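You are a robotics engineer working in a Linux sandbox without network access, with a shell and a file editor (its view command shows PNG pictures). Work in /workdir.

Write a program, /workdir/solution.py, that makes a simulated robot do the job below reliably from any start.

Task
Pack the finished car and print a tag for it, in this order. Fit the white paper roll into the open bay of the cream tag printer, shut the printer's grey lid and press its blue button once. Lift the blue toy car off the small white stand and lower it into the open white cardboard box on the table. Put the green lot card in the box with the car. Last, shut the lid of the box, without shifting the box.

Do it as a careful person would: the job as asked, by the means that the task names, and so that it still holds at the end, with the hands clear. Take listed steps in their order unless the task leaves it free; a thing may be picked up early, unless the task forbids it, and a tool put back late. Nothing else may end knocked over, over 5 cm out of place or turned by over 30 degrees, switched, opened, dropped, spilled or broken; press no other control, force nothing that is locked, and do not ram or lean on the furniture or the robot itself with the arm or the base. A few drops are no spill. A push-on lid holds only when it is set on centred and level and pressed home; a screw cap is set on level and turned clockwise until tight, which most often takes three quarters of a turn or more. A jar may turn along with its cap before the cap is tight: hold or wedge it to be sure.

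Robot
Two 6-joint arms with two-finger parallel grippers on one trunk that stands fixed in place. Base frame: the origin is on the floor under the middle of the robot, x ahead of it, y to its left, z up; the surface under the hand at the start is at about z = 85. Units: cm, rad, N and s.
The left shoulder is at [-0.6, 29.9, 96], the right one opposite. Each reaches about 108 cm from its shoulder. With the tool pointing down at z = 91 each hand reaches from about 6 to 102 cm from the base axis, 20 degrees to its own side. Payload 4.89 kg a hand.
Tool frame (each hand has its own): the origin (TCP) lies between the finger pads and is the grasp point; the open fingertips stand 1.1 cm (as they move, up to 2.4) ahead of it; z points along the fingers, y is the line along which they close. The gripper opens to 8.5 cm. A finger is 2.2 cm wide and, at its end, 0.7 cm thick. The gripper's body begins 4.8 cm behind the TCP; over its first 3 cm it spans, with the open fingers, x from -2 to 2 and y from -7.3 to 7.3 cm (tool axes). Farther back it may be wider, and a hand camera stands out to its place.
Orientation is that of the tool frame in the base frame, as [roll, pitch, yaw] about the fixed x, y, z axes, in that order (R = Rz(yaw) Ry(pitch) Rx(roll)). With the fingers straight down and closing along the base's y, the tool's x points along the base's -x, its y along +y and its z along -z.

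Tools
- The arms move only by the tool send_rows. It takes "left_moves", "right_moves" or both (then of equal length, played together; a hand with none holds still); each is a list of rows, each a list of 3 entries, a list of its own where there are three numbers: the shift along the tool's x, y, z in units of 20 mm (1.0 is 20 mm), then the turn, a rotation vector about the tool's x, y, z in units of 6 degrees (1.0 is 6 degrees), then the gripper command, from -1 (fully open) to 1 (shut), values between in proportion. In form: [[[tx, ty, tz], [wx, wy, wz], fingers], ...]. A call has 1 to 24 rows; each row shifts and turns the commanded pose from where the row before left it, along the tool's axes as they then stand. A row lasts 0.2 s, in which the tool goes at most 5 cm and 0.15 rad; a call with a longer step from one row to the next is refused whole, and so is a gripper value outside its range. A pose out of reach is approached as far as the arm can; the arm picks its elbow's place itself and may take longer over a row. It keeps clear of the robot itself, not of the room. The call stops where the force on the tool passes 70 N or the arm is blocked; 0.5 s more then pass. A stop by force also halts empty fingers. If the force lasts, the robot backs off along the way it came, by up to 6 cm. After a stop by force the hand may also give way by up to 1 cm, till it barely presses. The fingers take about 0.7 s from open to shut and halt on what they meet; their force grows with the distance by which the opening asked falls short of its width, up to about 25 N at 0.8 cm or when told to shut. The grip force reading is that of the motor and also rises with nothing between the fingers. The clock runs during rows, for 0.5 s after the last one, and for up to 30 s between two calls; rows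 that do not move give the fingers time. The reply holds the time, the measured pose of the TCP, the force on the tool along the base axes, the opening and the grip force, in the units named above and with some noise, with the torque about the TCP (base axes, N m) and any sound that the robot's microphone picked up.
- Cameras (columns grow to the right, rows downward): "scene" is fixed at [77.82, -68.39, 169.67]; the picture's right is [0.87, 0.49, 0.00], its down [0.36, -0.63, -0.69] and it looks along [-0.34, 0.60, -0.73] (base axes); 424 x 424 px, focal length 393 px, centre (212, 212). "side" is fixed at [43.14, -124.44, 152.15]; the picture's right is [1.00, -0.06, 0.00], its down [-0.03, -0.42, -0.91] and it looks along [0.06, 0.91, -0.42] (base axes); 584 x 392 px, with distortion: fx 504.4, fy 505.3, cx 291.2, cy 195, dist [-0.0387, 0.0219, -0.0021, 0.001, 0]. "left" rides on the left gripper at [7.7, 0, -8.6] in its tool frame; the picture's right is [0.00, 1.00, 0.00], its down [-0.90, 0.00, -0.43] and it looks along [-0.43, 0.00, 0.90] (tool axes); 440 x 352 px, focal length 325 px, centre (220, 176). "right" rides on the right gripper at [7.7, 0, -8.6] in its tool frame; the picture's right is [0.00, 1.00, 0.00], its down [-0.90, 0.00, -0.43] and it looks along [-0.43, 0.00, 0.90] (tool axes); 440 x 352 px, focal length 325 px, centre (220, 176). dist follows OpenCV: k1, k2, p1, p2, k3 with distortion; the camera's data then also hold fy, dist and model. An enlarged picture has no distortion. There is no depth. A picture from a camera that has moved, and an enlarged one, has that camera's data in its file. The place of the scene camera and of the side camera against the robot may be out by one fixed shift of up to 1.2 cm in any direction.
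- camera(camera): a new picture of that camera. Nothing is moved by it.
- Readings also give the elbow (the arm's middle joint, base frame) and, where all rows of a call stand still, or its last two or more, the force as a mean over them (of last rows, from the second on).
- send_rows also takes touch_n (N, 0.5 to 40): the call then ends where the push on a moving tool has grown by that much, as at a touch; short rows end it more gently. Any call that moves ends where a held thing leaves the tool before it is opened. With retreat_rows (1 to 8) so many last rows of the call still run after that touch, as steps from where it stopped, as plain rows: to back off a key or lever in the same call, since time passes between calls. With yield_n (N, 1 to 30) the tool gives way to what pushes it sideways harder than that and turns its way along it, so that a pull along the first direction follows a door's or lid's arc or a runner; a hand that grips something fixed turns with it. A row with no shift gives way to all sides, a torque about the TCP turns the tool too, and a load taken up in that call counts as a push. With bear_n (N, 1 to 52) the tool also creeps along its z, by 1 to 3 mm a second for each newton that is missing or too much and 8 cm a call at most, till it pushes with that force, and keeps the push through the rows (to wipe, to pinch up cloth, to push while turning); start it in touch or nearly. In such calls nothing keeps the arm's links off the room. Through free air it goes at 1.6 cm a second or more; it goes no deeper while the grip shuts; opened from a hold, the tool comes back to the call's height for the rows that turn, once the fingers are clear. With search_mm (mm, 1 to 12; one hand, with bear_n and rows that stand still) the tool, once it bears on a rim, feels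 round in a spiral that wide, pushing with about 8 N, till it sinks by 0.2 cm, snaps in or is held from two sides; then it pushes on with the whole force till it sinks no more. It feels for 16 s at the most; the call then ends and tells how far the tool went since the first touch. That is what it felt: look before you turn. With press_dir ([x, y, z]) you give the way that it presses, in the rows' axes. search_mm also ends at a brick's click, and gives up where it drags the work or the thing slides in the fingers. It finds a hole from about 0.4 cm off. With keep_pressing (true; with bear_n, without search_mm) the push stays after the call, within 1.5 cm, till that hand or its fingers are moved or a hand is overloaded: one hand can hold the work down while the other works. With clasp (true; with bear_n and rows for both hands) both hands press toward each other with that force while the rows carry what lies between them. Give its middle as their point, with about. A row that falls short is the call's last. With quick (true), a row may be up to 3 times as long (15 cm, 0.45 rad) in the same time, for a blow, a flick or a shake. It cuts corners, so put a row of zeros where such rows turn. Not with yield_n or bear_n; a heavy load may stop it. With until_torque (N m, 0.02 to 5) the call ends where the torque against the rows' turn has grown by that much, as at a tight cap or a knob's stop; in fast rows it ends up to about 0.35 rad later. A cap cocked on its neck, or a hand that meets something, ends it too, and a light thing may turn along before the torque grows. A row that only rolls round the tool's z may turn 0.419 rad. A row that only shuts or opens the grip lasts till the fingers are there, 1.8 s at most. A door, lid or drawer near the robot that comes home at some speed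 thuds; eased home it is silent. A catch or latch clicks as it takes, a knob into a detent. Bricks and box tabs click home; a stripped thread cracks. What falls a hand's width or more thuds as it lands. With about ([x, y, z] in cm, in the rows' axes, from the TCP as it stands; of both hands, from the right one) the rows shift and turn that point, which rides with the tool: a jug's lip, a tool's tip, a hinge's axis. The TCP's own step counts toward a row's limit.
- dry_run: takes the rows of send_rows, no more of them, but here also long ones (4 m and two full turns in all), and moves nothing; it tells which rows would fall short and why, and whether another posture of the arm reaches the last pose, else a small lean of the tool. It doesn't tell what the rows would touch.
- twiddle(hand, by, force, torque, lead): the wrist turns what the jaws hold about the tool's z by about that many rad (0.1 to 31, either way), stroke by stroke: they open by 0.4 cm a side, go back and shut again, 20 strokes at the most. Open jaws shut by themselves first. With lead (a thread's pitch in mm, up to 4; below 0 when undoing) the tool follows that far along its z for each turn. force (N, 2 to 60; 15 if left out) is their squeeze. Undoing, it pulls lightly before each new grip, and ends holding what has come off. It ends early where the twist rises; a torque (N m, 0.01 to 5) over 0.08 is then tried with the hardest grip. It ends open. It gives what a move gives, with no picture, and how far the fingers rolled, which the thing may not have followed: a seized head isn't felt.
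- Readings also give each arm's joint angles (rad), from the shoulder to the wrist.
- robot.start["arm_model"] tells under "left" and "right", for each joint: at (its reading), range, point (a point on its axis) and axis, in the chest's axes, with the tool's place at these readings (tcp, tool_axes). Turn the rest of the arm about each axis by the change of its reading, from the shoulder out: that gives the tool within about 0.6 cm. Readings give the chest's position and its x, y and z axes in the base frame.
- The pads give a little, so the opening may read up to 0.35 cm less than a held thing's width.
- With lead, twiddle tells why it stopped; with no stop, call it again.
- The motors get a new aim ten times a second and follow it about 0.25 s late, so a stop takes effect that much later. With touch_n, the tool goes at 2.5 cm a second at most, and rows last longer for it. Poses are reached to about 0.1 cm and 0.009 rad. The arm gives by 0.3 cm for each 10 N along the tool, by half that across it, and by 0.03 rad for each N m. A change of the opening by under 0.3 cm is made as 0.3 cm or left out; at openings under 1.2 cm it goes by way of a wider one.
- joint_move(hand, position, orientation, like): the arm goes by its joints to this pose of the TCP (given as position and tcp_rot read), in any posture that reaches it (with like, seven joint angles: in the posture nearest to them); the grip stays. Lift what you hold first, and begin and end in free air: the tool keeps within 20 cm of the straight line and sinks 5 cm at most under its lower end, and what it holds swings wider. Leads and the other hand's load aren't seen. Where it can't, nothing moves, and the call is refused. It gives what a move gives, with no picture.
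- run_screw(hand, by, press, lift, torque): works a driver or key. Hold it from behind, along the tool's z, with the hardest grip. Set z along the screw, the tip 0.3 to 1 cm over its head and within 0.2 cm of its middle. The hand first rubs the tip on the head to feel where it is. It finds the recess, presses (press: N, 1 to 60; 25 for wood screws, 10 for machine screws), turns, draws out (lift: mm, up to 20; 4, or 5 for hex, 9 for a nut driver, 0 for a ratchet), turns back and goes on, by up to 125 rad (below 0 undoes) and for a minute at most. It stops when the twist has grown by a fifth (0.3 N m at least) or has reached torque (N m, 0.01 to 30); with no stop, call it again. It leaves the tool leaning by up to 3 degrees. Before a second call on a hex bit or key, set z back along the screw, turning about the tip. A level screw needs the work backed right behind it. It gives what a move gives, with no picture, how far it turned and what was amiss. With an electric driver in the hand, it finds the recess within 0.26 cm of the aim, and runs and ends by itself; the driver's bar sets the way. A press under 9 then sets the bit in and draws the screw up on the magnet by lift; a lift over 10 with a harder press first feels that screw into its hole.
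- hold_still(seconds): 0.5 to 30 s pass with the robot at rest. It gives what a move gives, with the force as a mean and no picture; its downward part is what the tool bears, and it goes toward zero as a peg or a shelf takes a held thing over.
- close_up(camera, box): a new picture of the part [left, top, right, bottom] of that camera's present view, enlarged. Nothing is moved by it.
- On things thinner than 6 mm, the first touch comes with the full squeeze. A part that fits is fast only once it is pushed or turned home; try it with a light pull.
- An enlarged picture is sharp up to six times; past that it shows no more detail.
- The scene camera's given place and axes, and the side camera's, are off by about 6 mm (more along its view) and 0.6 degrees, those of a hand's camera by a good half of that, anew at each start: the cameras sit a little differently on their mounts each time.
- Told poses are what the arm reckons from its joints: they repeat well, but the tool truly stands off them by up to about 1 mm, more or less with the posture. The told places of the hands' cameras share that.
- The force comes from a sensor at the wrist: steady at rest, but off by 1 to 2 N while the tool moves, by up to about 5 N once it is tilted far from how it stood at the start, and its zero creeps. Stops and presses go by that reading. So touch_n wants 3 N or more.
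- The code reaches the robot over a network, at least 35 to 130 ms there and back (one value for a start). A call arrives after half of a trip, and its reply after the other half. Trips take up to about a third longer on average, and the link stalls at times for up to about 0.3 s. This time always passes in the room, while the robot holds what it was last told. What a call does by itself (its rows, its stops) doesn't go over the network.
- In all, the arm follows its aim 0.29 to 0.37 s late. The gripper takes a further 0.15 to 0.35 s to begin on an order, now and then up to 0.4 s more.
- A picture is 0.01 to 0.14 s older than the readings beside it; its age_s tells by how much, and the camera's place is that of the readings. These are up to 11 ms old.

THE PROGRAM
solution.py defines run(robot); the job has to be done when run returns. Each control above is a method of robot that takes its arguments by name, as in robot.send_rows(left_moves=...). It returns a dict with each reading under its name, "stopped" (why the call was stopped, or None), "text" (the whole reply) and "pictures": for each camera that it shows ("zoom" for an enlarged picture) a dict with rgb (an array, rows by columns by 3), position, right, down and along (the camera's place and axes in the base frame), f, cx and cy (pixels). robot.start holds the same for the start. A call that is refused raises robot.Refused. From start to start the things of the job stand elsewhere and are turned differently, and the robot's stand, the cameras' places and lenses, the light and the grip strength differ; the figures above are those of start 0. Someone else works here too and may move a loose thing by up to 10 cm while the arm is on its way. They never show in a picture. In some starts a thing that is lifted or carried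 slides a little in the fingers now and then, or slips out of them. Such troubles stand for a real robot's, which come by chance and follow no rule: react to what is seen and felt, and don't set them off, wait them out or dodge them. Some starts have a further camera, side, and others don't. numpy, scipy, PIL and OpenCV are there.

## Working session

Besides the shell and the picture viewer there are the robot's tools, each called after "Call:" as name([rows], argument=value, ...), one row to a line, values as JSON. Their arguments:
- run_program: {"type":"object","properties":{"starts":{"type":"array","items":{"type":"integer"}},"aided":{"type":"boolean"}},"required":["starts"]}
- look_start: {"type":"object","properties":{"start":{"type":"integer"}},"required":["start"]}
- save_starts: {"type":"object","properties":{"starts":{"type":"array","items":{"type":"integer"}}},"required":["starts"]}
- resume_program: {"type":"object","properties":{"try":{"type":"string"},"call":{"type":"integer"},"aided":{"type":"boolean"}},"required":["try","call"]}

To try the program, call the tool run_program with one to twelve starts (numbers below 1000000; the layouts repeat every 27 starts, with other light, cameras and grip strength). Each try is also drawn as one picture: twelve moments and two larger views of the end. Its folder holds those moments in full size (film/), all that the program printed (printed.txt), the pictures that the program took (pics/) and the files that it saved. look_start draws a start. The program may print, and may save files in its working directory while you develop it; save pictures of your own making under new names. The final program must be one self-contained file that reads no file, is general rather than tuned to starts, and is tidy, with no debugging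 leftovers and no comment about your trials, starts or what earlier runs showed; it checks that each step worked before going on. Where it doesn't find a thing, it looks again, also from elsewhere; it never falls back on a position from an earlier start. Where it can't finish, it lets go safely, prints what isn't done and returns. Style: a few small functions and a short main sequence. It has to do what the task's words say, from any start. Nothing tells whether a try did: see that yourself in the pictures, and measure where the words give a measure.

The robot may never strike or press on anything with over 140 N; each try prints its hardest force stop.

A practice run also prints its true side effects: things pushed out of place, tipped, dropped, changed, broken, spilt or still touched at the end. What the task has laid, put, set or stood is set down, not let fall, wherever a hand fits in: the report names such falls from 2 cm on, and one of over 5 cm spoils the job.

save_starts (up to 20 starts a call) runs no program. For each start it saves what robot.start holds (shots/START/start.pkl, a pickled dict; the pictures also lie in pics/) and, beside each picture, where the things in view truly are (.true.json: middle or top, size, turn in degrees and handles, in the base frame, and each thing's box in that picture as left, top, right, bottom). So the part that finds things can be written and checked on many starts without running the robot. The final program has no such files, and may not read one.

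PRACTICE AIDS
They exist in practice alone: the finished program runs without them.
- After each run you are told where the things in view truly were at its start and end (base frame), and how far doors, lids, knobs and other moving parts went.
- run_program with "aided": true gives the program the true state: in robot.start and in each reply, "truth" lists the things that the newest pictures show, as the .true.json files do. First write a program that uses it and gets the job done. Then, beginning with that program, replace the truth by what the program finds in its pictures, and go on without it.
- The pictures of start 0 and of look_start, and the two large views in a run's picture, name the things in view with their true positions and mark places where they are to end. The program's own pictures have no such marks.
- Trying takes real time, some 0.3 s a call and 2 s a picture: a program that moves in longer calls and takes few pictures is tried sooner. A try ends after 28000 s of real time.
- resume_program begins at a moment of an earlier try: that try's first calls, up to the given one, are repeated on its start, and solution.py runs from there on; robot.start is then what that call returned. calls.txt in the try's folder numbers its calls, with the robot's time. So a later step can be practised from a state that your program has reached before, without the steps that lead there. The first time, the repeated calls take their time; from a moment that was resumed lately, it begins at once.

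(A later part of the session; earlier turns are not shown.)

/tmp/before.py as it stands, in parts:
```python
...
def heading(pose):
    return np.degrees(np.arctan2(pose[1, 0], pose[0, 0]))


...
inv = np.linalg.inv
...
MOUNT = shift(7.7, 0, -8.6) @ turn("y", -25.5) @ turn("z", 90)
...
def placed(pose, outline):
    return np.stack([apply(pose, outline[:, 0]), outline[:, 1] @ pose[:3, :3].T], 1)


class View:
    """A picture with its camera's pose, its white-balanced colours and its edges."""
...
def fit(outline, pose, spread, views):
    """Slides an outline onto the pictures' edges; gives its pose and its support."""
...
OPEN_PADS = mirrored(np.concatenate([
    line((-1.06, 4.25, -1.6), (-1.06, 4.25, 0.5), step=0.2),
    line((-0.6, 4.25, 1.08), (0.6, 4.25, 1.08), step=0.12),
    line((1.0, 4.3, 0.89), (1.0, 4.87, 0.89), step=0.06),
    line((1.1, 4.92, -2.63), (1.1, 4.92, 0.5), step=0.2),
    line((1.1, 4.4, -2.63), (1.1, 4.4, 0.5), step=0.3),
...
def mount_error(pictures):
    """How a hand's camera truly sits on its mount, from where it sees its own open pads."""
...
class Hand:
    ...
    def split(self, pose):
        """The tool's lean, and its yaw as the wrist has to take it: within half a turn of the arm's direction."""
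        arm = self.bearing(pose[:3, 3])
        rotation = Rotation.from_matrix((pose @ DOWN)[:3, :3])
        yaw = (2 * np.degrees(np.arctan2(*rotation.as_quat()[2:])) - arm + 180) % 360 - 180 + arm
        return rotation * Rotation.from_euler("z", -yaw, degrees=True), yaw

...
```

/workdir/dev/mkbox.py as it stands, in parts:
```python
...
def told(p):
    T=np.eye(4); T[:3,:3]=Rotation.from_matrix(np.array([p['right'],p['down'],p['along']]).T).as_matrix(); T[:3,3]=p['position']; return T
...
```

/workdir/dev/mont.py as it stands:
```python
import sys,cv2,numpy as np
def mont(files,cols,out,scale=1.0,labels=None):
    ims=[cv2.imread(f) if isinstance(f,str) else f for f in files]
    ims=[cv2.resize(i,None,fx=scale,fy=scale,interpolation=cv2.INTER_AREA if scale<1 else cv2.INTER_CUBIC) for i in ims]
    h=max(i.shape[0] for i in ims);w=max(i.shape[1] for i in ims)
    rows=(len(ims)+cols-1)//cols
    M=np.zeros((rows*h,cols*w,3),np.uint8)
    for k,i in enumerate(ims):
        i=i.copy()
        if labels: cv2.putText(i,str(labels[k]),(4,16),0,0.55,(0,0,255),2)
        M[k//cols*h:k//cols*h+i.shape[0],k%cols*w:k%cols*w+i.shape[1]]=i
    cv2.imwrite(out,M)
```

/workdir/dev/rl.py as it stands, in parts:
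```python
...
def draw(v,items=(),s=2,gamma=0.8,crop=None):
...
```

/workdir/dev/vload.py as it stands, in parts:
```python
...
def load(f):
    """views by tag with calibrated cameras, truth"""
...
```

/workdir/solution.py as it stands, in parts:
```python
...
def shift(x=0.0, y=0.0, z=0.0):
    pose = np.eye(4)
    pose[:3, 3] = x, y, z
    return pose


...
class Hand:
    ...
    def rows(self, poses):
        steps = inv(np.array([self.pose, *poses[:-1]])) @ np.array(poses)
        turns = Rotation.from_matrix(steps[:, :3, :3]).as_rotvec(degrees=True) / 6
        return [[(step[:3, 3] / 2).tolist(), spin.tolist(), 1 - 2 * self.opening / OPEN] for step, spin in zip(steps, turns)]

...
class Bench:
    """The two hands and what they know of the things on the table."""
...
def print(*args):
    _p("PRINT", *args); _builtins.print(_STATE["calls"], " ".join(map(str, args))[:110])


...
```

View /workdir/view/a.png

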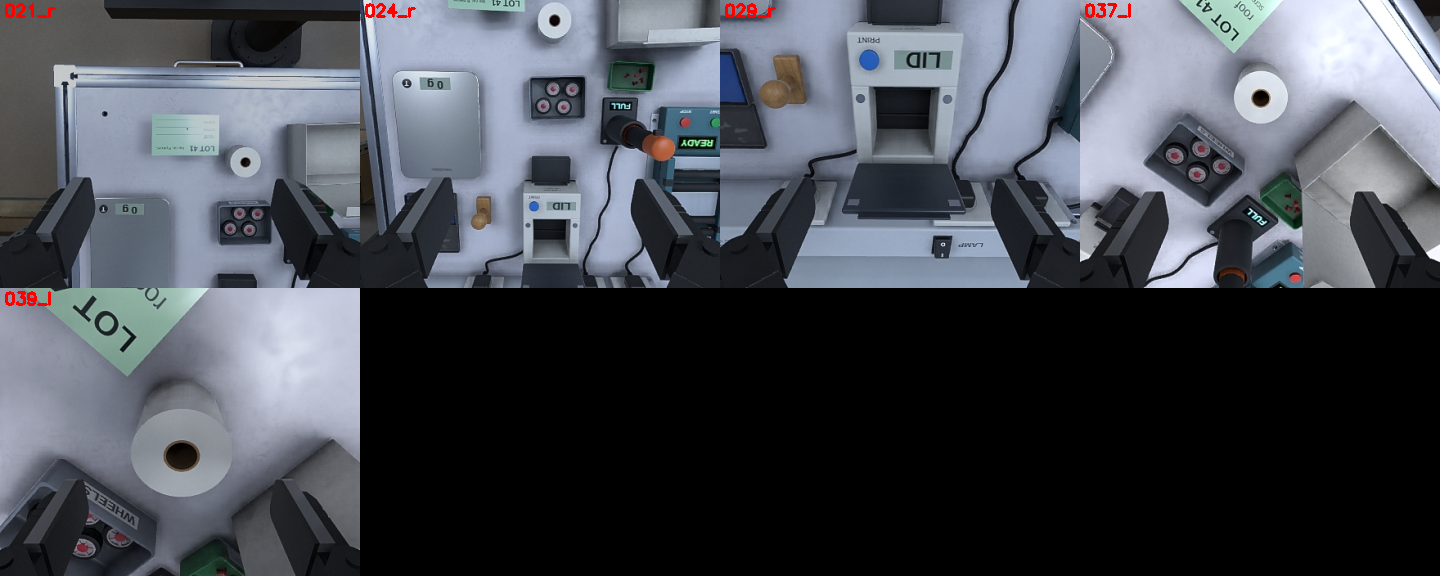

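```bash
cd /workdir && cat src/*.py > solution.py && cat >> solution.py <<'E'


def run(robot):
    np.set_printoptions(precision=2, suppress=True)
    print(robot.start["text"][:1200])
    pics = {s: robot.camera(camera=s)["pictures"][s] for s in ("left", "right")}
    robot.start = dict(robot.start, pictures=pics)
    b = Bench(robot)
    h = b.left
    if h.width < 7:
        h.opening = 0
        for up in (5, 15, 27):
            print(up, robot.dry_run(left_moves=h.rows([shift(z=up) @ h.pose]))["text"])
    else:
        r = robot.hold_still(seconds=2)
        print(r["text"][:700])
E
sed -n 33,37p runs/050_start1004/calls.txt; sed -n 43,47p runs/052_start1014/calls.txt
```

```text
33 55.6 s send_rows
34 57.9 s send_rows
35 59.9 s send_rows
36 61.3 s dry_run
37 61.4 s dry_run
43 78.8 s send_rows
44 81.7 s send_rows
45 83.2 s send_rows
46 84.2 s send_rows
47 86.4 s send_rows
```

Call:
resume_program(try="050_start1004", call=35)

```text
start 1004: the program ran to its end; ended at 61 s after 7 calls; force stops 0; side effects: tag roll is still touched; picture: runs/053_start1004/film.png
truly, at the start (base frame, cm): tag roll middle [49.1, -25.5, 88.0], turned -140.0 degrees; printer roll bay top [89.4, -25.5, 86.4], turned -90.0 degrees; printer lid middle [94.1, -25.5, 98.4], turned to 80.0 degrees (shut 0.0, open 105.0); print button middle [82.5, -28.9, 93.5], slid to -0.0 (shut 0.0, open 0.3); toy car middle [63.7, 34.2, 91.5], turned -35.0 degrees; toy box middle [46.9, -5.5, 89.3], turned -87.0 degrees; lot card middle [44.0, -37.0, 91.7], turned -90.0 degrees; box lid middle [53.5, -5.2, 99.8], turned to 100.0 degrees (shut 0.0, open 150.0); direction switch middle [66.6, -11.5, 103.9], slid to -0.5 (shut -0.5, open 0.5); tape measure middle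 [44.0, -37.0, 88.3], turned -90.0 degrees; cordless screwdriver middle [68.5, -11.5, 97.5], turned -90.0 degrees; bonnet screw middle [61.8, 31.5, 92.3], turned -35.0 degrees; start button middle [66.9, 6.5, 88.7], slid to -0.0 (shut 0.0, open 0.3); car roof middle [61.0, 16.5, 85.3], turned -80.0 degrees; front right wheel middle [57.9, 32.3, 89.7], turned to 0.0 degrees (shut 0.0, open 360.0); spare wheel middle [60.7, -25.3, 86.0], turned -47.0 degrees
truly, at the end (base frame, cm): tag roll middle [50.6, -25.5, 88.5], turned -140.0 degrees; printer roll bay top [89.4, -25.5, 86.4], turned -90.0 degrees; printer lid middle [94.1, -25.5, 98.4], turned to 80.0 degrees (shut 0.0, open 105.0); print button middle [82.5, -28.9, 93.5], slid to -0.0 (shut 0.0, open 0.3); toy car middle [63.7, 34.2, 91.5], turned -35.0 degrees; toy box middle [46.9, -5.5, 89.3], turned -87.0 degrees; lot card middle [44.0, -37.0, 91.7], turned -90.0 degrees; box lid middle [53.5, -5.2, 99.8], turned to 100.0 degrees (shut 0.0, open 150.0); spare wheel middle [60.7, -25.3, 86.0], turned -47.0 degrees; spare wheel middle [60.8, -21.5, 86.0], turned -82.0 degrees; parts tray middle [62.5, -24.5, 86.8], turned -88.0 degrees; tape measure middle [44.0, -37.0, 88.3], turned -90.0 degrees; spare wheel middle [64.1, -27.2, 86.0], turned -71.0 degrees; spare wheel middle [64.3, -23.1, 86.0], turned -58.0 degrees; parts tray middle [58.2, -10.0, 86.2], turned -92.0 degrees; cordless screwdriver middle [68.5, -11.5, 97.5], turned -90.0 degrees
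truly, parts that move: printer lid turns from 0 (shut) to 105 (open) degrees: 80 at the start, 80 to 80 on the way, 80 at the end; print button slides from 0 (shut) to 3 (open) mm: -0 at the start, -0 to -0 on the way, -0 at the end; box lid turns from 0 (shut) to 150 (open) degrees: 100 at the start, 100 to 100 on the way, 100 at the end; direction switch slides from -5 (shut) to 5 (open) mm: -5 at the start, -5 to -5 on the way, -5 at the end; start button slides from 0 (shut) to 3 (open) mm: -0 at the start, -0 to -0 on the way, -0 at the end; front right wheel turns from 0 (shut) to 360 (open) degrees: 0 at the start, 0 to 0 on the way, 0 at the end; rear right wheel turns from 0 (shut) to 360 (open) degrees: 0 at the start, 0 to 0 on the way, 0 at the end; bench scale tare button slides from 0 (shut) to 2 (open) mm: -0 at the start, -0 to -0 on the way, -0 at the end
t: 59.9
left_position: [50.75, -25.36, 91.03]
left_tcp_rot: [-3.14, 0.002, -2.356]
left_contact_force: [-0.8, -0.5, -2.0]
left_torque: [0.05, -0.11, 0.0]
left_gripper_width: 5.75
left_grip_force: 30.3
left_joint angles: [0.819, 0.84, 0.0, 0.969, 1.808, 1.573, 1.602]
left_elbow: [27.12, 18.39, 124.39]
right_position: [42.03, -52.02, 122.06]
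right_tcp_rot: [-3.14, 0.005, -3.14]
right_contact_force: [-0.2, -0.1, 0.2]
right_torque: [0.02, -0.03, -0.01]
right_gripper_width: 8.53
right_grip_force: 0.1
right_joint angles: [-0.639, -0.314, 0.0, 1.632, 1.323, 1.569, -0.641]
right_elbow: [-4.08, -33.6, 136.4]
left joints allow a turn about the tool's z of: [4.538, -1.396]
chest position: [0.01, -0.01, 96.01]
chest axes: [[1.0, 0.0, 0.0], [0.0, 1.0, 0.0], [0.0, 0.0, 1.0]]
5 every row is in reach
15 every row is in reach
27 left hand would fall short: row 1 (row 1: joint 3 at its end (1 is at the shoulder); short by 3.5 cm and 0.0 rad; no clear posture reaches the last pose from here; it does with the tool turned by [-0.367, -0.367, 0.0] rad about the base axes)
```

Call:
resume_program(try="052_start1014", call=45)

```text
start 1014: the program ran to its end; ended at 87 s after 5 calls; force stops 0; side effects: tag roll is still touched; picture: runs/054_start1014/film.png
truly, at the start (base frame, cm): tag roll middle [47.4, -8.5, 88.0], turned 156.0 degrees; printer lid middle [94.1, -20.5, 98.4], turned to 80.0 degrees (shut 0.0, open 105.0); print button middle [82.5, -23.9, 93.5], slid to -0.0 (shut 0.0, open 0.3); toy car middle [63.7, 39.2, 91.5], turned -35.0 degrees; toy box middle [46.4, 22.1, 89.3], turned -89.0 degrees; lot card middle [43.9, -32.0, 91.7], turned -90.0 degrees; box lid middle [53.0, 22.2, 99.8], turned to 100.0 degrees (shut 0.0, open 150.0); cordless screwdriver middle [68.5, -6.5, 97.5], turned -90.0 degrees; spare wheel middle [60.7, -20.3, 86.0], turned -47.0 degrees; spare wheel middle [60.8, -16.5, 86.0], turned -82.0 degrees; parts tray middle [62.5, -19.5, 86.8], turned -88.0 degrees; tape measure middle [44.0, -32.0, 88.3], turned -90.0 degrees; spare wheel middle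 [64.3, -18.1, 86.0], turned -58.0 degrees; spare wheel middle [64.1, -22.2, 86.0], turned -71.0 degrees; spare screw middle [58.0, -5.6, 85.8], turned -130.0 degrees; parts tray middle [58.2, -5.0, 86.2], turned -92.0 degrees
truly, at the end (base frame, cm): tag roll middle [53.9, -27.9, 98.0], turned -167.0 degrees; printer lid middle [94.1, -20.5, 98.4], turned to 80.0 degrees (shut 0.0, open 105.0); print button middle [82.5, -23.9, 93.5], slid to -0.0 (shut 0.0, open 0.3); toy car middle [63.7, 39.2, 91.5], turned -35.0 degrees; toy box middle [46.4, 22.1, 89.3], turned -89.0 degrees; lot card middle [43.9, -32.0, 91.7], turned -90.0 degrees; box lid middle [53.0, 22.2, 99.8], turned to 100.0 degrees (shut 0.0, open 150.0); tape measure middle [44.0, -32.0, 88.3], turned -90.0 degrees; spare wheel middle [60.7, -20.3, 86.0], turned -47.0 degrees; spare wheel middle [64.1, -22.2, 86.0], turned -71.0 degrees; direction switch middle [66.5, -6.5, 103.9], slid to -0.5 (shut -0.5, open 0.5); parts tray middle [62.5, -19.5, 86.8], turned -88.0 degrees; spare wheel middle [60.8, -16.5, 86.0], turned -82.0 degrees; spare wheel middle [64.3, -18.1, 86.0], turned -58.0 degrees; cordless screwdriver middle [68.5, -6.5, 97.5], turned -90.0 degrees; bench scale tare button middle [59.9, -49.0, 86.9], slid to -0.0 (shut 0.0, open 0.2)
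truly, parts that move: printer lid turns from 0 (shut) to 105 (open) degrees: 80 at the start, 80 to 80 on the way, 80 at the end; print button slides from 0 (shut) to 3 (open) mm: -0 at the start, -0 to -0 on the way, -0 at the end; box lid turns from 0 (shut) to 150 (open) degrees: 100 at the start, 100 to 100 on the way, 100 at the end; front right wheel turns from 0 (shut) to 360 (open) degrees: 0 at the start, 0 to 0 on the way, 0 at the end; rear right wheel turns from 0 (shut) to 360 (open) degrees: 0 at the start, 0 to 0 on the way, 0 at the end; front left wheel turns from 0 (shut) to 360 (open) degrees: 0 at the start, 0 to 0 on the way, 0 at the end; rear left wheel turns from 0 (shut) to 360 (open) degrees: 0 at the start, 0 to 0 on the way, 0 at the end; bench scale tare button slides from 0 (shut) to 2 (open) mm: -0 at the start, -0 to -0 on the way, -0 at the end
t: 83.2
left_position: [54.05, -20.56, 105.45]
left_tcp_rot: [-3.138, -0.782, -1.569]
left_contact_force: [2.1, -0.9, -0.5]
left_torque: [0.01, 0.28, -0.23]
left_gripper_width: 8.53
left_grip_force: 0.1
left_joint angles: [0.555, 0.489, 0.0, 1.492, 2.466, 0.93, 2.292]
left_elbow: [22.6, 30.89, 133.49]
right_position: [54.01, -29.88, 99.98]
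right_tcp_rot: [2.36, 0.005, 3.138]
right_contact_force: [1.7, 0.8, -0.7]
right_torque: [-0.02, 0.17, 0.18]
right_gripper_width: 5.98
right_grip_force: 26.7
right_joint angles: [-0.386, 0.045, 0.0, 1.998, 1.693, 0.855, -0.517]
right_elbow: [8.09, -42.12, 138.5]
left joints allow a turn about the tool's z of: [5.236, -0.698]
chest position: [-0.0, 0.01, 96.0]
chest axes: [[1.0, 0.0, 0.0], [0.0, 1.0, 0.0], [0.0, 0.0, 1.0]]
t: 86.5
left_position: [54.05, -20.58, 105.44]
left_tcp_rot: [-3.14, -0.782, -1.569]
left_contact_force: [2.3, -0.7, -0.6]
left_mean force: [2.3, -0.88, -0.5]
left_torque: [-0.02, 0.29, -0.25]
left_gripper_width: 8.53
left_grip_force: 0.2
left_joint angles: [0.555, 0.489, 0.0, 1.492, 2.466, 0.93, 2.292]
left_elbow: [22.6, 30.89, 133.49]
right_position: [54.01, -29.89, 99.98]
right_tcp_rot: [2.36, 0.005, 3.138]
right_contact_force: [2.0, 0.8, -0.7]
right_mean force: [1.8, 0.89, -0.73]
right_torque: [-0.02, 0.2, 0.2]
right_gripper_width: 5.98
right_grip_force: 27.0
right_joint angles: [-0.386, 0.045, 0.0, 1.998, 1.693, 0.855, -0.517]
right_elbow: [8.09, -42.12, 138.5]
chest position: [-0.0, 0.
```

```bash
cd /workdir && cat src/*.py > solution.py && cat >> solution.py <<'E'


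def run(robot):
    print(robot.start["text"][:1100])
    r = robot.send_rows(left_moves=[[[0, 0, 0], [0, 0, 0], -1]])
    print(r["text"][:1300])
    r = robot.hold_still(seconds=1)
    print(r["text"][:300])
    robot.camera(camera="left"); robot.camera(camera="right")
E
```

```text
(no output)
```

Call:
resume_program(try="052_start1014", call=43)

```text
start 1014: the program ran to its end; ended at 83 s after 4 calls; force stops 0; side effects: tag roll is still touched; picture: runs/055_start1014/film.png
truly, at the start (base frame, cm): tag roll middle [47.4, -8.5, 88.0], turned 156.0 degrees; printer lid middle [94.1, -20.5, 98.4], turned to 80.0 degrees (shut 0.0, open 105.0); print button middle [82.5, -23.9, 93.5], slid to -0.0 (shut 0.0, open 0.3); toy car middle [63.7, 39.2, 91.5], turned -35.0 degrees; toy box middle [46.4, 22.1, 89.3], turned -89.0 degrees; lot card middle [43.9, -32.0, 91.7], turned -90.0 degrees; box lid middle [53.0, 22.2, 99.8], turned to 100.0 degrees (shut 0.0, open 150.0); cordless screwdriver middle [68.5, -6.5, 97.5], turned -90.0 degrees; spare wheel middle [60.7, -20.3, 86.0], turned -47.0 degrees; spare wheel middle [60.8, -16.5, 86.0], turned -82.0 degrees; parts tray middle [62.5, -19.5, 86.8], turned -88.0 degrees; tape measure middle [44.0, -32.0, 88.3], turned -90.0 degrees; spare wheel middle [64.3, -18.1, 86.0], turned -58.0 degrees; spare wheel middle [64.1, -22.2, 86.0], turned -71.0 degrees; spare screw middle [58.0, -5.6, 85.8], turned -130.0 degrees; parts tray middle [58.2, -5.0, 86.2], turned -92.0 degrees
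truly, at the end (base frame, cm): tag roll middle [53.9, -28.0, 98.0], turned -167.0 degrees; printer lid middle [94.1, -20.5, 98.4], turned to 80.0 degrees (shut 0.0, open 105.0); print button middle [82.5, -23.9, 93.5], slid to -0.0 (shut 0.0, open 0.3); toy car middle [63.7, 39.2, 91.5], turned -35.0 degrees; toy box middle [46.4, 22.1, 89.3], turned -89.0 degrees; lot card middle [43.9, -32.0, 91.7], turned -90.0 degrees; box lid middle [53.0, 22.2, 99.8], turned to 100.0 degrees (shut 0.0, open 150.0); tape measure middle [44.0, -32.0, 88.3], turned -90.0 degrees; spare wheel middle [60.7, -20.3, 86.0], turned -47.0 degrees; parts tray middle [62.5, -19.5, 86.8], turned -88.0 degrees; spare wheel middle [64.1, -22.2, 86.0], turned -71.0 degrees; spare wheel middle [60.8, -16.5, 86.0], turned -82.0 degrees; spare wheel middle [64.3, -18.1, 86.0], turned -58.0 degrees; bench scale tare button middle [59.9, -49.0, 86.9], slid to -0.0 (shut 0.0, open 0.2); bench scale middle [68.5, -43.5, 85.9], turned -90.0 degrees; cordless screwdriver middle [68.5, -6.5, 97.5], turned -90.0 degrees
truly, parts that move: printer lid turns from 0 (shut) to 105 (open) degrees: 80 at the start, 80 to 80 on the way, 80 at the end; print button slides from 0 (shut) to 3 (open) mm: -0 at the start, -0 to -0 on the way, -0 at the end; box lid turns from 0 (shut) to 150 (open) degrees: 100 at the start, 100 to 100 on the way, 100 at the end; front right wheel turns from 0 (shut) to 360 (open) degrees: 0 at the start, 0 to 0 on the way, 0 at the end; rear right wheel turns from 0 (shut) to 360 (open) degrees: 0 at the start, 0 to 0 on the way, 0 at the end; front left wheel turns from 0 (shut) to 360 (open) degrees: 0 at the start, 0 to 0 on the way, 0 at the end; rear left wheel turns from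 0 (shut) to 360 (open) degrees: 0 at the start, 0 to 0 on the way, 0 at the end; bench scale tare button slides from 0 (shut) to 2 (open) mm: -0 at the start, -0 to -0 on the way, -0 at the end
t: 78.8
left_position: [53.97, -26.36, 99.26]
left_tcp_rot: [3.14, -0.777, -1.569]
left_contact_force: [4.2, -4.1, -11.1]
left_mean force: [4.01, -3.25, -8.36]
left_torque: [0.09, 0.28, -0.24]
left_gripper_width: 5.64
left_grip_force: 25.0
left_joint angles: [0.628, 0.649, 0.0, 1.407, 2.58, 0.967, 2.367]
left_elbow: [26.39, 26.29, 129.78]
right_position: [54.04, -29.81, 100.33]
right_tcp_rot: [2.348, 0.005, 3.138]
right_contact_force: [-0.4, 4.5, 9.2]
right_mean force: [0.05, 3.75, 6.86]
right_torque: [0.28, 0.21, 0.19]
right_gripper_width: 5.98
right_grip_force: 27.1
right_joint angles: [-0.387, 0.044, 0.0, 1.993, 1.677, 0.846, -0.524]
right_elbow: [7.99, -42.1, 138.48]
right joints allow a turn about the tool's z of: [3.491, -2.443]
chest position: [-0.0, 0.01, 96.0]
chest axes: [[1.0, 0.0, 0.0], [0.0, 1.0, 0.0], [0.0, 0.0, 1.0]]
t: 81.7
left_position: [53.93, -26.46, 99.04]
left_tcp_rot: [3.14, -0.777, -1.569]
left_contact_force: [2.6, -0.2, -0.2]
left_mean force: [2.42, -0.37, -0.91]
left_torque: [-0.02, 0.34, -0.29]
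left_gripper_width: 8.53
left_grip_force: 0.1
left_joint angles: [0.63, 0.654, 0.0, 1.407, 2.585, 0.967, 2.368]
left_elbow: [26.5, 26.19, 129.72]
right_position: [53.99, -29.91, 99.99]
right_tcp_rot: [2.36, 0.006, 3.138]
right_contact_force: [1.8, 0.6, -0.6]
right_mean force: [1.78, 0.76, -0.21]
right_torque: [-0.01, 0.18, 0.19]
right_gripper_width: 5.98
right_grip_force: 27.3
right_joint angles: [-0.386, 0.045, 0.0, 1.998, 1.693, 0.855, -0.517]
right_elbow: [8.11, -42.11, 138.5]
left joints allow a turn about the tool's z of: [5.411, -0.698]
chest position: [-0.0, 0.01, 96.0]
chest axes: [[1.0, 0.0, 0.0], [0.0, 1.0, 0.0], [0.0, 0.0, 1.0]]
t: 83.2
left_position: [53.93, -26.46, 99.05]
left_tcp_rot: [3.14, -0.777, -1.569]
left_contact_force: [2.4, -0.2, -0.2]
left_mean force: [2.5, -0.2, -0.25]
left_torque: [-0.03, 0.31, -0.27]
left_gripper_width: 8.53
left_grip_force: 0.0
left_joint angles: [0.63, 0.654, 0.0, 1.407, 2.585, 0.967, 2.36
```

```bash
cd /workdir && ls shots | head -3; ls dev; python3 - <<'E'
import pickle,glob
s=pickle.load(open(sorted(glob.glob('/workdir/shots/*/start.pkl'))[0],'rb'))
for side in ('left','right'):
    m=s['arm_model'][side]
    for k,v in m.items(): print(side,k,v)
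E
```

```text
0
1
10
__pycache__
base.py
boxmove.py
build.sh
edgeik.py
ends.py
exp_card.py
exp_carry.py
exp_carry2.py
exp_drag.py
exp_drop.py
exp_edge.py
exp_flat.py
exp_flat2.py
exp_inject.py
exp_roll.py
exp_turn.py
hoik.py
ik.py
inj.sh
layouts.py
lg.sh
margins.py
mkbox.py
mont.py
pics.py
plate.py
pp.py
reseat_eval.py
rl.py
seq.py
shutchk.py
slides.py
sub.py
summ.py
t1.py
t2.py
t3.py
t4.py
t5.py
t6.py
t7.py
t8.py
t9.py
t_card2.py
t_card23.py
t_drag.py
t_drag2.py
t_edge.py
t_false.py
t_green.py
t_lying.py
t_moved.py
t_reseat.py
t_reseat2.py
t_reseat3.py
t_wrist.py
tail.py
viz.py
vload.py
left at [0.49707, -0.0857, 0.0, 1.30341, 1.21859, 1.57149, 0.49672]
left range [[-2.96706, 2.96706], [-1.65806, 1.95477], [0.0, 0.0], [0.03491, 2.86234], [-1.15192, 4.76475], [-2.96706, 2.96706], [-3.05433, 3.05433]]
left point [[6.0, 42.0, 0.0], [-0.58, 29.87, 0.0], [-0.58, 29.87, 0.0], [2.47, 43.12, 42.34], [34.8, 25.58, 55.9], [28.74, 14.42, 55.9], [37.54, 9.65, 45.92]]
left axis [[0.0, 0.0, -1.0], [0.4768, 0.879, 0.0], [0.0, 0.0, 0.0], [0.4768, 0.879, 0.0], [-0.4768, -0.879, 0.0], [0.879, -0.4768, 0.0011], [-0.0013, -0.0001, 1.0]]
left slides [False, False, False, False, False, False, False]
left tcp [37.56, 9.65, 31.71]
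left tool_axes [[-1.0, 0.0003, -0.0013], [0.0003, 1.0, 0.0001], [0.0013, 0.0001, -1.0]]
right at [-0.03875, -0.16773, 0.0, 1.47655, 1.30865, 1.57045, -0.0391]
right range [[-2.96706, 2.96706], [-1.65806, 1.95477], [0.0, 0.0], [0.03491, 2.86234], [-1.15192, 4.76475], [-2.96706, 2.96706], [-3.05433, 3.05433]]
right point [[6.0, -42.0, 0.0], [6.54, -28.21, 0.0], [6.54, -28.21, 0.0], [-1.06, -41.03, 41.9], [36.77, -42.49, 52.06], [37.27, -29.8, 52.06], [47.26, -30.19, 42.05]]
right axis [[0.0, 0.0, 1.0], [0.0388, 0.9992, 0.0], [0.0, 0.0, 0.0], [0.0388, 0.9992, 0.0], [-0.0388, -0.9992, 0.0], [-0.9992, 0.0388, 0.0003], [-0.0003, 0.0004, -1.0]]
right slides [False, False, False, False, False, False, False]
right tcp [47.25, -30.18, 27.85]
right tool_axes [[-1.0, -0.0003, 0.0003], [-0.0003, 1.0, 0.0004], [-0.0003, 0.0004, -1.0]]
```

```bash
cd /workdir && cat > dev/t_ho.py <<'E'
import pickle,glob,numpy as np
np.set_printoptions(precision=2,suppress=True)
for f in sorted(glob.glob('/workdir/runs/04[3-6]_*/pics.pkl')+glob.glob('/workdir/runs/052_*/pics.pkl')):
    for p in pickle.load(open(f,'rb')):
        if p.get('seat') is not None and p['hand']=='left' and abs(p['hand_pose'][2,2]+0.707)<0.03 and p['call']<120:
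            print(f.split('/')[-2],p['call'],p['hand_pose'][:3,3]+2.5*p['hand_pose'][:3,2]); break
E
python3 dev/t_ho.py
```

```text
043_start46 40 [ 47.99 -28.05  97.95]
043_start49 86 [ 48.06 -28.04  97.96]
043_start51 40 [ 47.99 -28.07  97.98]
043_start54 40 [ 47.94 -34.01  97.93]
043_start55 79 [ 48.03 -28.08  97.99]
043_start56 40 [ 53.97 -34.06  98.14]
044_start57 40 [ 48.01 -27.96  98.05]
044_start58 40 [ 48.01 -28.06  97.96]
044_start59 45 [ 42.04 -27.99  98.06]
044_start60 40 [ 54.   -27.95  98.01]
044_start61 39 [ 47.97 -28.05  97.98]
044_start62 40 [ 47.98 -28.    97.97]
044_start63 40 [ 54.   -33.96  98.04]
044_start64 40 [ 47.99 -28.05  98.06]
044_start65 40 [ 48.04 -28.01  98.03]
044_start66 40 [ 48.07 -28.03  97.95]
044_start67 39 [ 47.99 -28.08  97.95]
044_start68 39 [ 48.13 -27.91  98.06]
045_start1 39 [ 48.01 -28.04  97.92]
045_start14 39 [ 47.89 -28.01  98.05]
045_start16 40 [ 47.96 -27.91  97.99]
045_start23 41 [ 47.98 -27.93  97.96]
045_start68 45 [ 48.13 -27.98  98.14]
045_start8 40 [ 47.99 -27.96  98.07]
046_start69 39 [ 53.97 -28.08  98.  ]
046_start70 40 [ 48.09 -27.93  98.06]
046_start71 39 [ 47.98 -27.95  98.03]
046_start72 40 [ 48.04 -28.04  98.09]
046_start73 40 [ 48.08 -28.04  98.07]
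046_start74 40 [ 48.07 -28.01  98.08]
046_start75 45 [ 47.98 -27.96  98.06]
046_start76 40 [ 48.   -28.02  98.04]
046_start77 40 [ 48.01 -28.04  98.  ]
046_start78 81 [ 47.94 -28.01  98.06]
046_start79 40 [ 47.9  -28.01  98.01]
046_start80 60 [ 47.94 -27.95  97.99]
052_start1004 40 [ 41.98 -28.03 103.05]
052_start1014 39 [ 54.01 -28.04  97.97]
```

```bash
cd /workdir && cat > dev/t_mount.py <<'E'
import sys
exec(open('/workdir/dev/rl.py').read())
run=sys.argv[1]
P=pickle.load(open(f'/workdir/runs/{run}/pics.pkl','rb'))
ims=[];labs=[]
for side in ('left','right'):
    pics=[p['pic'] for p in P if p['hand']==side][:2]
    vs=[View(p,np.eye(4)) for p in pics]
    for v in vs: v.hidden[:]=False
    pads=placed(inv(MOUNT),OPEN_PADS)
    print(side,pics[0]['f'])
    for d in (-0.8,0,0.8):
        e,q=fit(pads,shift(z=d),(0.3,0.3,0.4,0,0,0.3),vs); print(d,e[:3,3],round(heading(e),2),round(q,2))
    e=inv(mount_error(pics))
    ims.append(draw(vs[0],[(pads,e)],s=3)[500:]); labs.append(side)
cv2.imwrite('/workdir/view/m1.png',np.vstack(ims))
E
python3 dev/t_mount.py 052_start1014
```

```text
left 324.8
-0.8 [ 0.18 -0.05  0.77] 0.33 0.77
0 [ 0.17 -0.05  0.77] 0.33 0.77
0.8 [ 0.17 -0.05  0.77] 0.33 0.77
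right 324.8
-0.8 [-0.05  0.1   0.06] -0.08 0.82
0 [-0.05  0.1   0.06] -0.08 0.82
0.8 [-0.05  0.1   0.06] -0.09 0.82
```

View /workdir/view/m1.png

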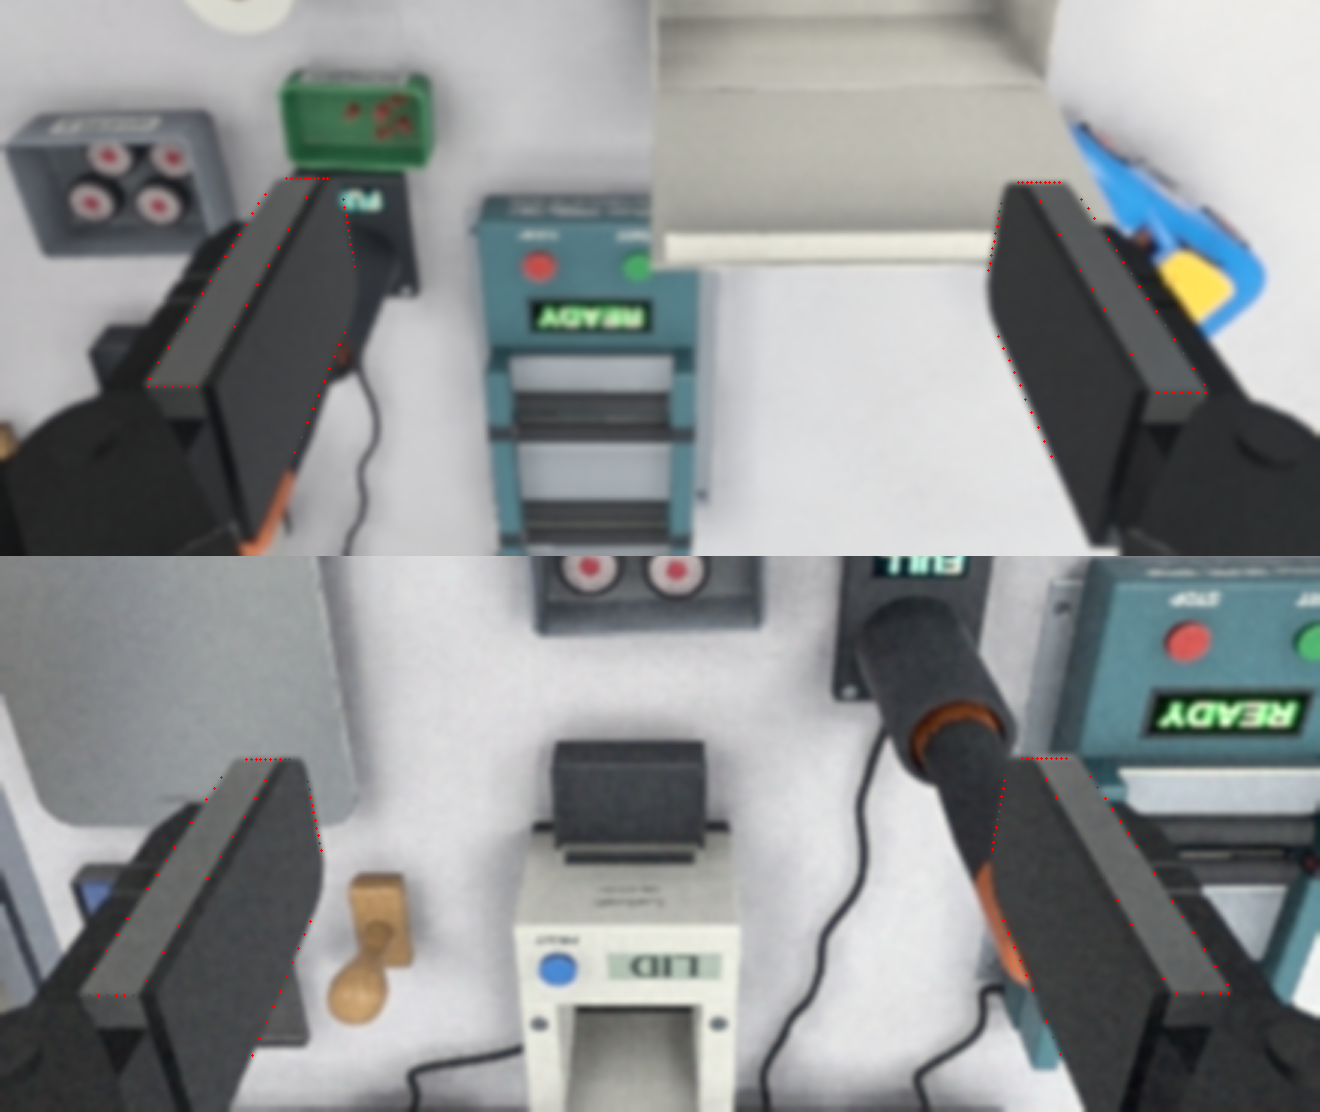

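```bash
cd /workdir && cat > dev/t_mount2.py <<'E'
import sys,re
exec(open('/workdir/dev/rl.py').read())
for f in sorted(glob.glob('/workdir/runs/04[4-6]_*/pics.pkl')+glob.glob('/workdir/runs/052_*/pics.pkl')):
    P=pickle.load(open(f,'rb'))
    p=[p for p in P if p['hand']=='left' and 'pose' in p][0]
    pic=p['pic']; told=shift(*pic['position']); told[:3,:3]=np.transpose([pic[a] for a in ('right','down','along')])
    m=inv(MOUNT)@inv(p['hand_pose'])@told; c=inv(told)@p['pose']
    log=open(f.replace('pics.pkl','log.txt')).read()
    roll=re.findall(r'check .*?\) roll q \S+ at .*? err \[(.*?)\]',log)[:2]
    car=re.findall(r'check .*?\) car q \S+ at .*? err \[(.*?)\]',log)[:2]
    print(f.split('/')[-2],pic['f'],m[:3,3],c[:3,3],[r.split()[2] for r in roll+car])
E
python3 dev/t_mount2.py
```

```text
044_start57 324.8 [ 0.11 -0.01  0.01] [-0.16  0.23  0.43] ['-0.05', '0.02', '-0.12', '0.24']
044_start58 324.8 [0.01 0.12 0.02] [-0.33 -0.07  0.25] ['0.01', '-0.01', '-0.38', '0.18']
044_start59 324.8 [ 0.06 -0.1  -0.02] [ 0.09  0.11 -0.15] ['-0.02', '0.03', '-0.17', '0.19']
044_start60 324.8 [-0.04 -0.07  0.02] [0.15 0.15 0.36] ['-0.1', '-0.05', '-0.4', '0.19']
044_start61 324.8 [0.08 0.01 0.38] [ 0.16  0.33 -0.8 ] ['-0.34', '-0.3', '-0.05', '-0.19']
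044_start62 324.8 [-0.03  0.07  0.01] [ 0.24 -0.08  0.71] ['0.05', '0.', '0.11', '0.21']
044_start63 324.8 [0.06 0.08 0.08] [ 0.31 -0.04 -0.15] ['-0.14', '-0.08', '0.64', '0.06']
044_start64 324.8 [0.07 0.05 0.02] [ 0.09  0.02 -0.42] ['-0.02', '0.02', '0.18', '0.19']
044_start65 324.8 [ 0.07 -0.03  0.01] [ 0.06 -0.23  0.06] ['-0.05', '-0.07', '0.18', '0.17']
044_start66 324.8 [ 0.08 -0.03 -0.03] [-0.1   0.47  0.32] ['-0.2', '-0.19', '0.32', '0.09']
044_start67 324.8 [-0.06  0.12  0.05] [-0.22  0.19 -0.48] ['-0.16', '0.04', '0.07', '-0.06']
044_start68 324.8 [ 0.02 -0.08 -0.  ] [-0.1   0.43  0.13] ['-0.06', '-0.05', '0.16', '0.13']
045_start1 324.8 [-0.08 -0.08 -0.02] [ 0.08 -0.11 -0.33] ['-0.01', '0.06', '0.15', '-0.14']
045_start14 324.8 [0.03 0.08 0.01] [0.36 0.29 0.12] ['0.13', '0.05', '-0.1', '-0.03']
045_start16 324.8 [-0.06  0.11  0.04] [-0.35  0.22  0.68] ['0.05', '0.01', '-0.48', '0.']
045_start23 324.8 [-0.04 -0.01  0.  ] [-0.45  0.08  1.05] ['-0.05', '0.08', '-0.', '0.17']
045_start68 324.8 [ 0.02 -0.08 -0.01] [-0.1   0.43  0.13] ['-0.03', '-0.28', '0.06', '0.13']
045_start8 324.8 [-0.05  0.02  0.26] [ 0.2   0.34 -0.78] ['-0.25', '-0.28', '0.1', '-0.02']
046_start69 324.8 [-0.07  0.02  0.02] [ 0.33 -0.11 -0.57] ['-0.19', '-0.12', '0.01', '0.11']
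046_start70 324.8 [-0.    0.13  0.01] [-0.06 -0.25 -0.13] ['0.11', '0.01', '0.15', '0.27']
046_start71 324.8 [-0.12 -0.02  0.01] [0.42 0.38 0.44] ['-0.09', '-0.12', '-0.41', '0.11']
046_start72 324.8 [ 0.07 -0.05  0.03] [ 0.36 -0.16 -0.7 ] ['0.', '-0.08', '0.16', '-0.13']
046_start73 324.8 [ 0.02 -0.03  0.02] [ 0.15 -0.53 -0.18] ['0.', '-0.07', '0.87', '0.14']
046_start74 324.8 [0.04 0.07 0.02] [-0.23  0.15  0.27] ['-0.02', '-0.06', '0.19', '0.15']
046_start75 324.8 [0.06 0.06 0.03] [-0.43  0.22  0.2 ] ['0.01', '-0.11', '-0.32', '0.14']
046_start76 324.8 [ 0.06  0.07 -0.  ] [ 0.19 -0.34  0.01] ['-0.02', '-0.06', '0.46', '-0.16']
046_start77 324.8 [-0.11 -0.01  0.01] [0.14 0.17 0.15] ['-0.18', '-0.02', '-0.3', '-0.12']
046_start78 324.8 [-0.09 -0.01 -0.02] [-0.18  0.23  0.38] ['-0.07', '-0.06', '0.39', '-0.02']
046_start79 324.8 [-0.    0.12 -0.  ] [0.34 0.25 0.02] ['-0.07', '-0.06', '-0.87', '-0.37']
046_start80 324.8 [0.03 0.09 0.02] [ 0.14 -0.1   0.28] ['-0.09', '-0.04', '0.4', '0.1']
052_start1004 324.8 [0.05 0.07 0.01] [ 0.02 -0.11 -0.1 ] ['0.03', '-0.03', '0.83', '0.26']
052_start1014 324.8 [ 0.03 -0.09  0.91] [-0.17  0.05 -0.77] ['-0.95', '-0.9', '-0.51', '-0.63']
```

```bash
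cd /workdir && cat > dev/t_mount3.py <<'E'
import sys,re
exec(open('/workdir/dev/rl.py').read())
for f in sorted(glob.glob('/workdir/shots/*/start.pkl'),key=lambda f:int(f.split('/')[-2])):
    s=pickle.load(open(f,'rb')); out=[]
    for side in ('left','right'):
        pic=s['pictures'][side]; told=shift(*pic['position']); told[:3,:3]=Rotation.from_matrix(np.transpose([pic[a] for a in ('right','down','along')])).as_matrix()
        T=shift(*s[side+'_position']); T[:3,:3]=Rotation.from_euler('xyz',s[side+'_tcp_rot']).as_matrix()
        m=inv(MOUNT)@inv(T)@told
        out+=[m[:3,3],Rotation.from_matrix(m[:3,:3]).as_rotvec(degrees=True),pic['f'],mount_error([pic])[2,3].round(2)]
    print(f.split('/')[-2],*out)
E
python3 dev/t_mount3.py
```

```text
0 [-0.08  0.06  0.02] [ 0.08 -0.01 -0.08] 324.8 0.28 [-0.01 -0.02 -0.01] [ 0.03  0.09 -0.09] 324.8 -0.81
1 [-0.1  -0.05  0.01] [0.04 0.1  0.03] 324.8 -0.33 [0.02 0.02 0.01] [0.06 0.07 0.04] 324.8 0.7
2 [ 0.02 -0.06 -0.01] [ 0.   -0.07  0.11] 324.8 -0.04 [0.04 0.05 0.01] [ 0.04 -0.04  0.07] 324.8 -0.44
3 [ 0.1  -0.19 -0.01] [-0.07  0.07  0.02] 324.8 0.43 [-0.03  0.04 -0.  ] [0.   0.01 0.07] 324.8 0.9
4 [-0.09  0.03  0.39] [-0.02  0.06  0.05] 324.8 -0.78 [ 0.02  0.   -0.06] [ 0.04  0.02 -0.01] 324.8 0.29
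5 [-0.07  0.07  0.04] [ 0.04  0.03 -0.07] 324.8 -0.21 [ 0.   -0.01 -0.03] [ 0.01  0.   -0.07] 324.8 0.36
6 [-0.03  0.1   0.05] [-0.01 -0.06  0.05] 324.8 1.27 [-0.03 -0.01 -0.04] [ 0.06 -0.07  0.05] 324.8 -0.16
7 [-0.1   0.03  0.01] [-0.06  0.03  0.02] 324.8 0.6 [ 0.04  0.03 -0.05] [ 0.01 -0.04 -0.03] 324.8 -0.29
8 [-0.06  0.03  0.24] [ 0.01  0.02 -0.03] 324.8 -0.78 [ 0.03  0.02 -0.01] [-0.    0.07 -0.05] 324.8 0.51
9 [-0.03  0.07  0.03] [ 0.11  0.02 -0.01] 324.8 0.52 [ 0.    0.02 -0.02] [ 0.15  0.04 -0.04] 324.8 -0.2
10 [-0.06 -0.05 -0.03] [-0.01 -0.1  -0.03] 324.8 0.12 [0.05 0.02 0.01] [-0.1  -0.01 -0.01] 324.8 0.05
11 [-0.06  0.02  0.03] [-0.05 -0.06  0.01] 324.8 0.11 [ 0.03  0.02 -0.02] [ 0.05 -0.07  0.02] 324.8 0.18
12 [0.04 0.1  0.04] [-0.03 -0.07  0.01] 324.8 -0.17 [-0.05  0.01  0.  ] [-0.07 -0.01  0.03] 324.8 -0.47
13 [ 0.05 -0.05 -0.03] [-0.05  0.01 -0.01] 324.8 0.63 [-0.02  0.05  0.03] [-0.04  0.04  0.02] 324.8 -0.41
14 [0.02 0.07 0.03] [-0.02 -0.03 -0.02] 324.8 0.12 [ 0.01 -0.02  0.01] [-0.04 -0.06 -0.  ] 324.8 -0.18
15 [0.13 0.   0.01] [ 0.06 -0.1   0.04] 324.8 -0.6 [-0.03  0.08  0.02] [ 0.03 -0.03  0.06] 324.8 -0.48
16 [-0.08  0.11  0.03] [-0.02  0.    0.08] 324.8 0.68 [ 0.02 -0.   -0.02] [ 0.   -0.07  0.12] 324.8 -0.2
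17 [0.05 0.08 0.03] [-0.1  -0.06 -0.02] 324.8 0.07 [-0.05  0.02 -0.04] [-0.03 -0.02 -0.  ] 324.8 0.31
18 [-0.09  0.09  0.04] [0.06 0.06 0.04] 324.8 -0.21 [-0.01  0.   -0.03] [0.06 0.01 0.07] 324.8 -0.08
19 [-0.    0.08  0.02] [ 0.1  -0.13  0.09] 324.8 0.09 [-0.03 -0.   -0.01] [ 0.04 -0.05  0.09] 324.8 0.15
20 [-0.1  -0.03  0.01] [ 0.04 -0.01 -0.04] 324.8 -0.28 [ 0.07  0.01 -0.03] [-0.01 -0.11  0.03] 324.8 0.59
21 [0.07 0.06 0.  ] [ 0.05  0.   -0.14] 324.8 -0.51 [-0.01  0.04 -0.01] [-0.04  0.01 -0.08] 324.8 0.32
22 [-0.04  0.08  0.05] [ 0.02 -0.   -0.01] 324.8 0.3 [-0.01  0.01 -0.06] [ 0.03  0.05 -0.08] 324.8 0.13
23 [-0.09 -0.02 -0.01] [-0.02 -0.08 -0.04] 324.8 1.05 [ 0.02  0.02 -0.  ] [-0.02 -0.03 -0.06] 324.8 -0.01
24 [0.04 0.02 0.03] [-0.04 -0.02 -0.1 ] 324.8 -0.28 [-0.01  0.06 -0.01] [-0.07  0.08 -0.  ] 324.8 0.09
25 [0.11 0.05 0.03] [-0.05 -0.01 -0.04] 324.8 0.58 [-0.02  0.02 -0.02] [-0.01  0.02  0.01] 324.8 0.01
26 [0.05 0.09 0.03] [ 0.09 -0.02 -0.04] 324.8 -0.66 [-0.05 -0.    0.01] [ 0.06  0.06 -0.04] 324.8 -0.68
27 [0.01 0.06 0.07] [-0.04  0.04 -0.05] 324.8 0.25 [-0.02 -0.01 -0.03] [-0.03  0.05 -0.04] 324.8 -0.36
28 [ 0.03 -0.06  0.01] [-0.01 -0.01  0.05] 324.8 0.31 [0.03 0.06 0.02] [-0.01 -0.07  0.09] 324.8 0.99
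29 [-0.01 -0.06 -0.02] [-0.06  0.12  0.  ] 324.8 0.32 [0.06 0.06 0.01] [0.01 0.04 0.04] 324.8 -0.56
30 [ 0.03 -0.08 -0.07] [-0.04 -0.06  0.01] 324.8 -0.11 [0.01 0.05 0.03] [-0.04 -0.03 -0.02] 324.8 0.51
31 [ 0.09 -0.05 -0.03] [-0.11 -0.09  0.06] 324.8 0.27 [-0.01  0.03  0.01] [-0.13 -0.08 -0.03] 324.8 -0.73
32 [-0.05  0.07  0.06] [0.03 0.03 0.06] 324.8 -0.14 [-0.02 -0.22 -0.01] [-0.01  0.01  0.02] 324.8 0.34
33 [-0.05  0.09  0.06] [-0.09 -0.02 -0.09] 324.8 -0.29 [-0.01  0.01 -0.04] [-0.08 -0.01 -0.1 ] 324.8 -0.0
34 [-0.1   0.06  0.04] [-0.02 -0.02 -0.08] 324.8 0.24 [0.03 0.02 0.01] [-0.02 -0.07  0.04] 324.8 -0.12
35 [ 0.07 -0.04 -0.02] [0.05 0.05 0.02] 324.8 0.22 [-0.04  0.05  0.05] [-0.04  0.06 -0.06] 324.8 0.44
36 [-0.03  0.04  0.02] [-0.02 -0.14 -0.02] 324.8 0.1 [ 0.02 -0.   -0.  ] [-0.05 -0.07 -0.02] 324.8 -0.15
37 [0.06 0.02 0.01] [-0.12  0.   -0.02] 324.8 -0.29 [-0.05  0.04 -0.02] [-0.02  0.04  0.05] 324.8 0.08
38 [-0.06  0.03  0.  ] [0.01 0.02 0.06] 324.8 -0.15 [ 0.02  0.   -0.01] [ 0.01  0.   -0.06] 324.8 -0.45
39 [-0.04  0.12  0.05] [0.09 0.03 0.08] 324.8 0.51 [0.02 0.   0.01] [0.05 0.06 0.04] 324.8 -0.06
```

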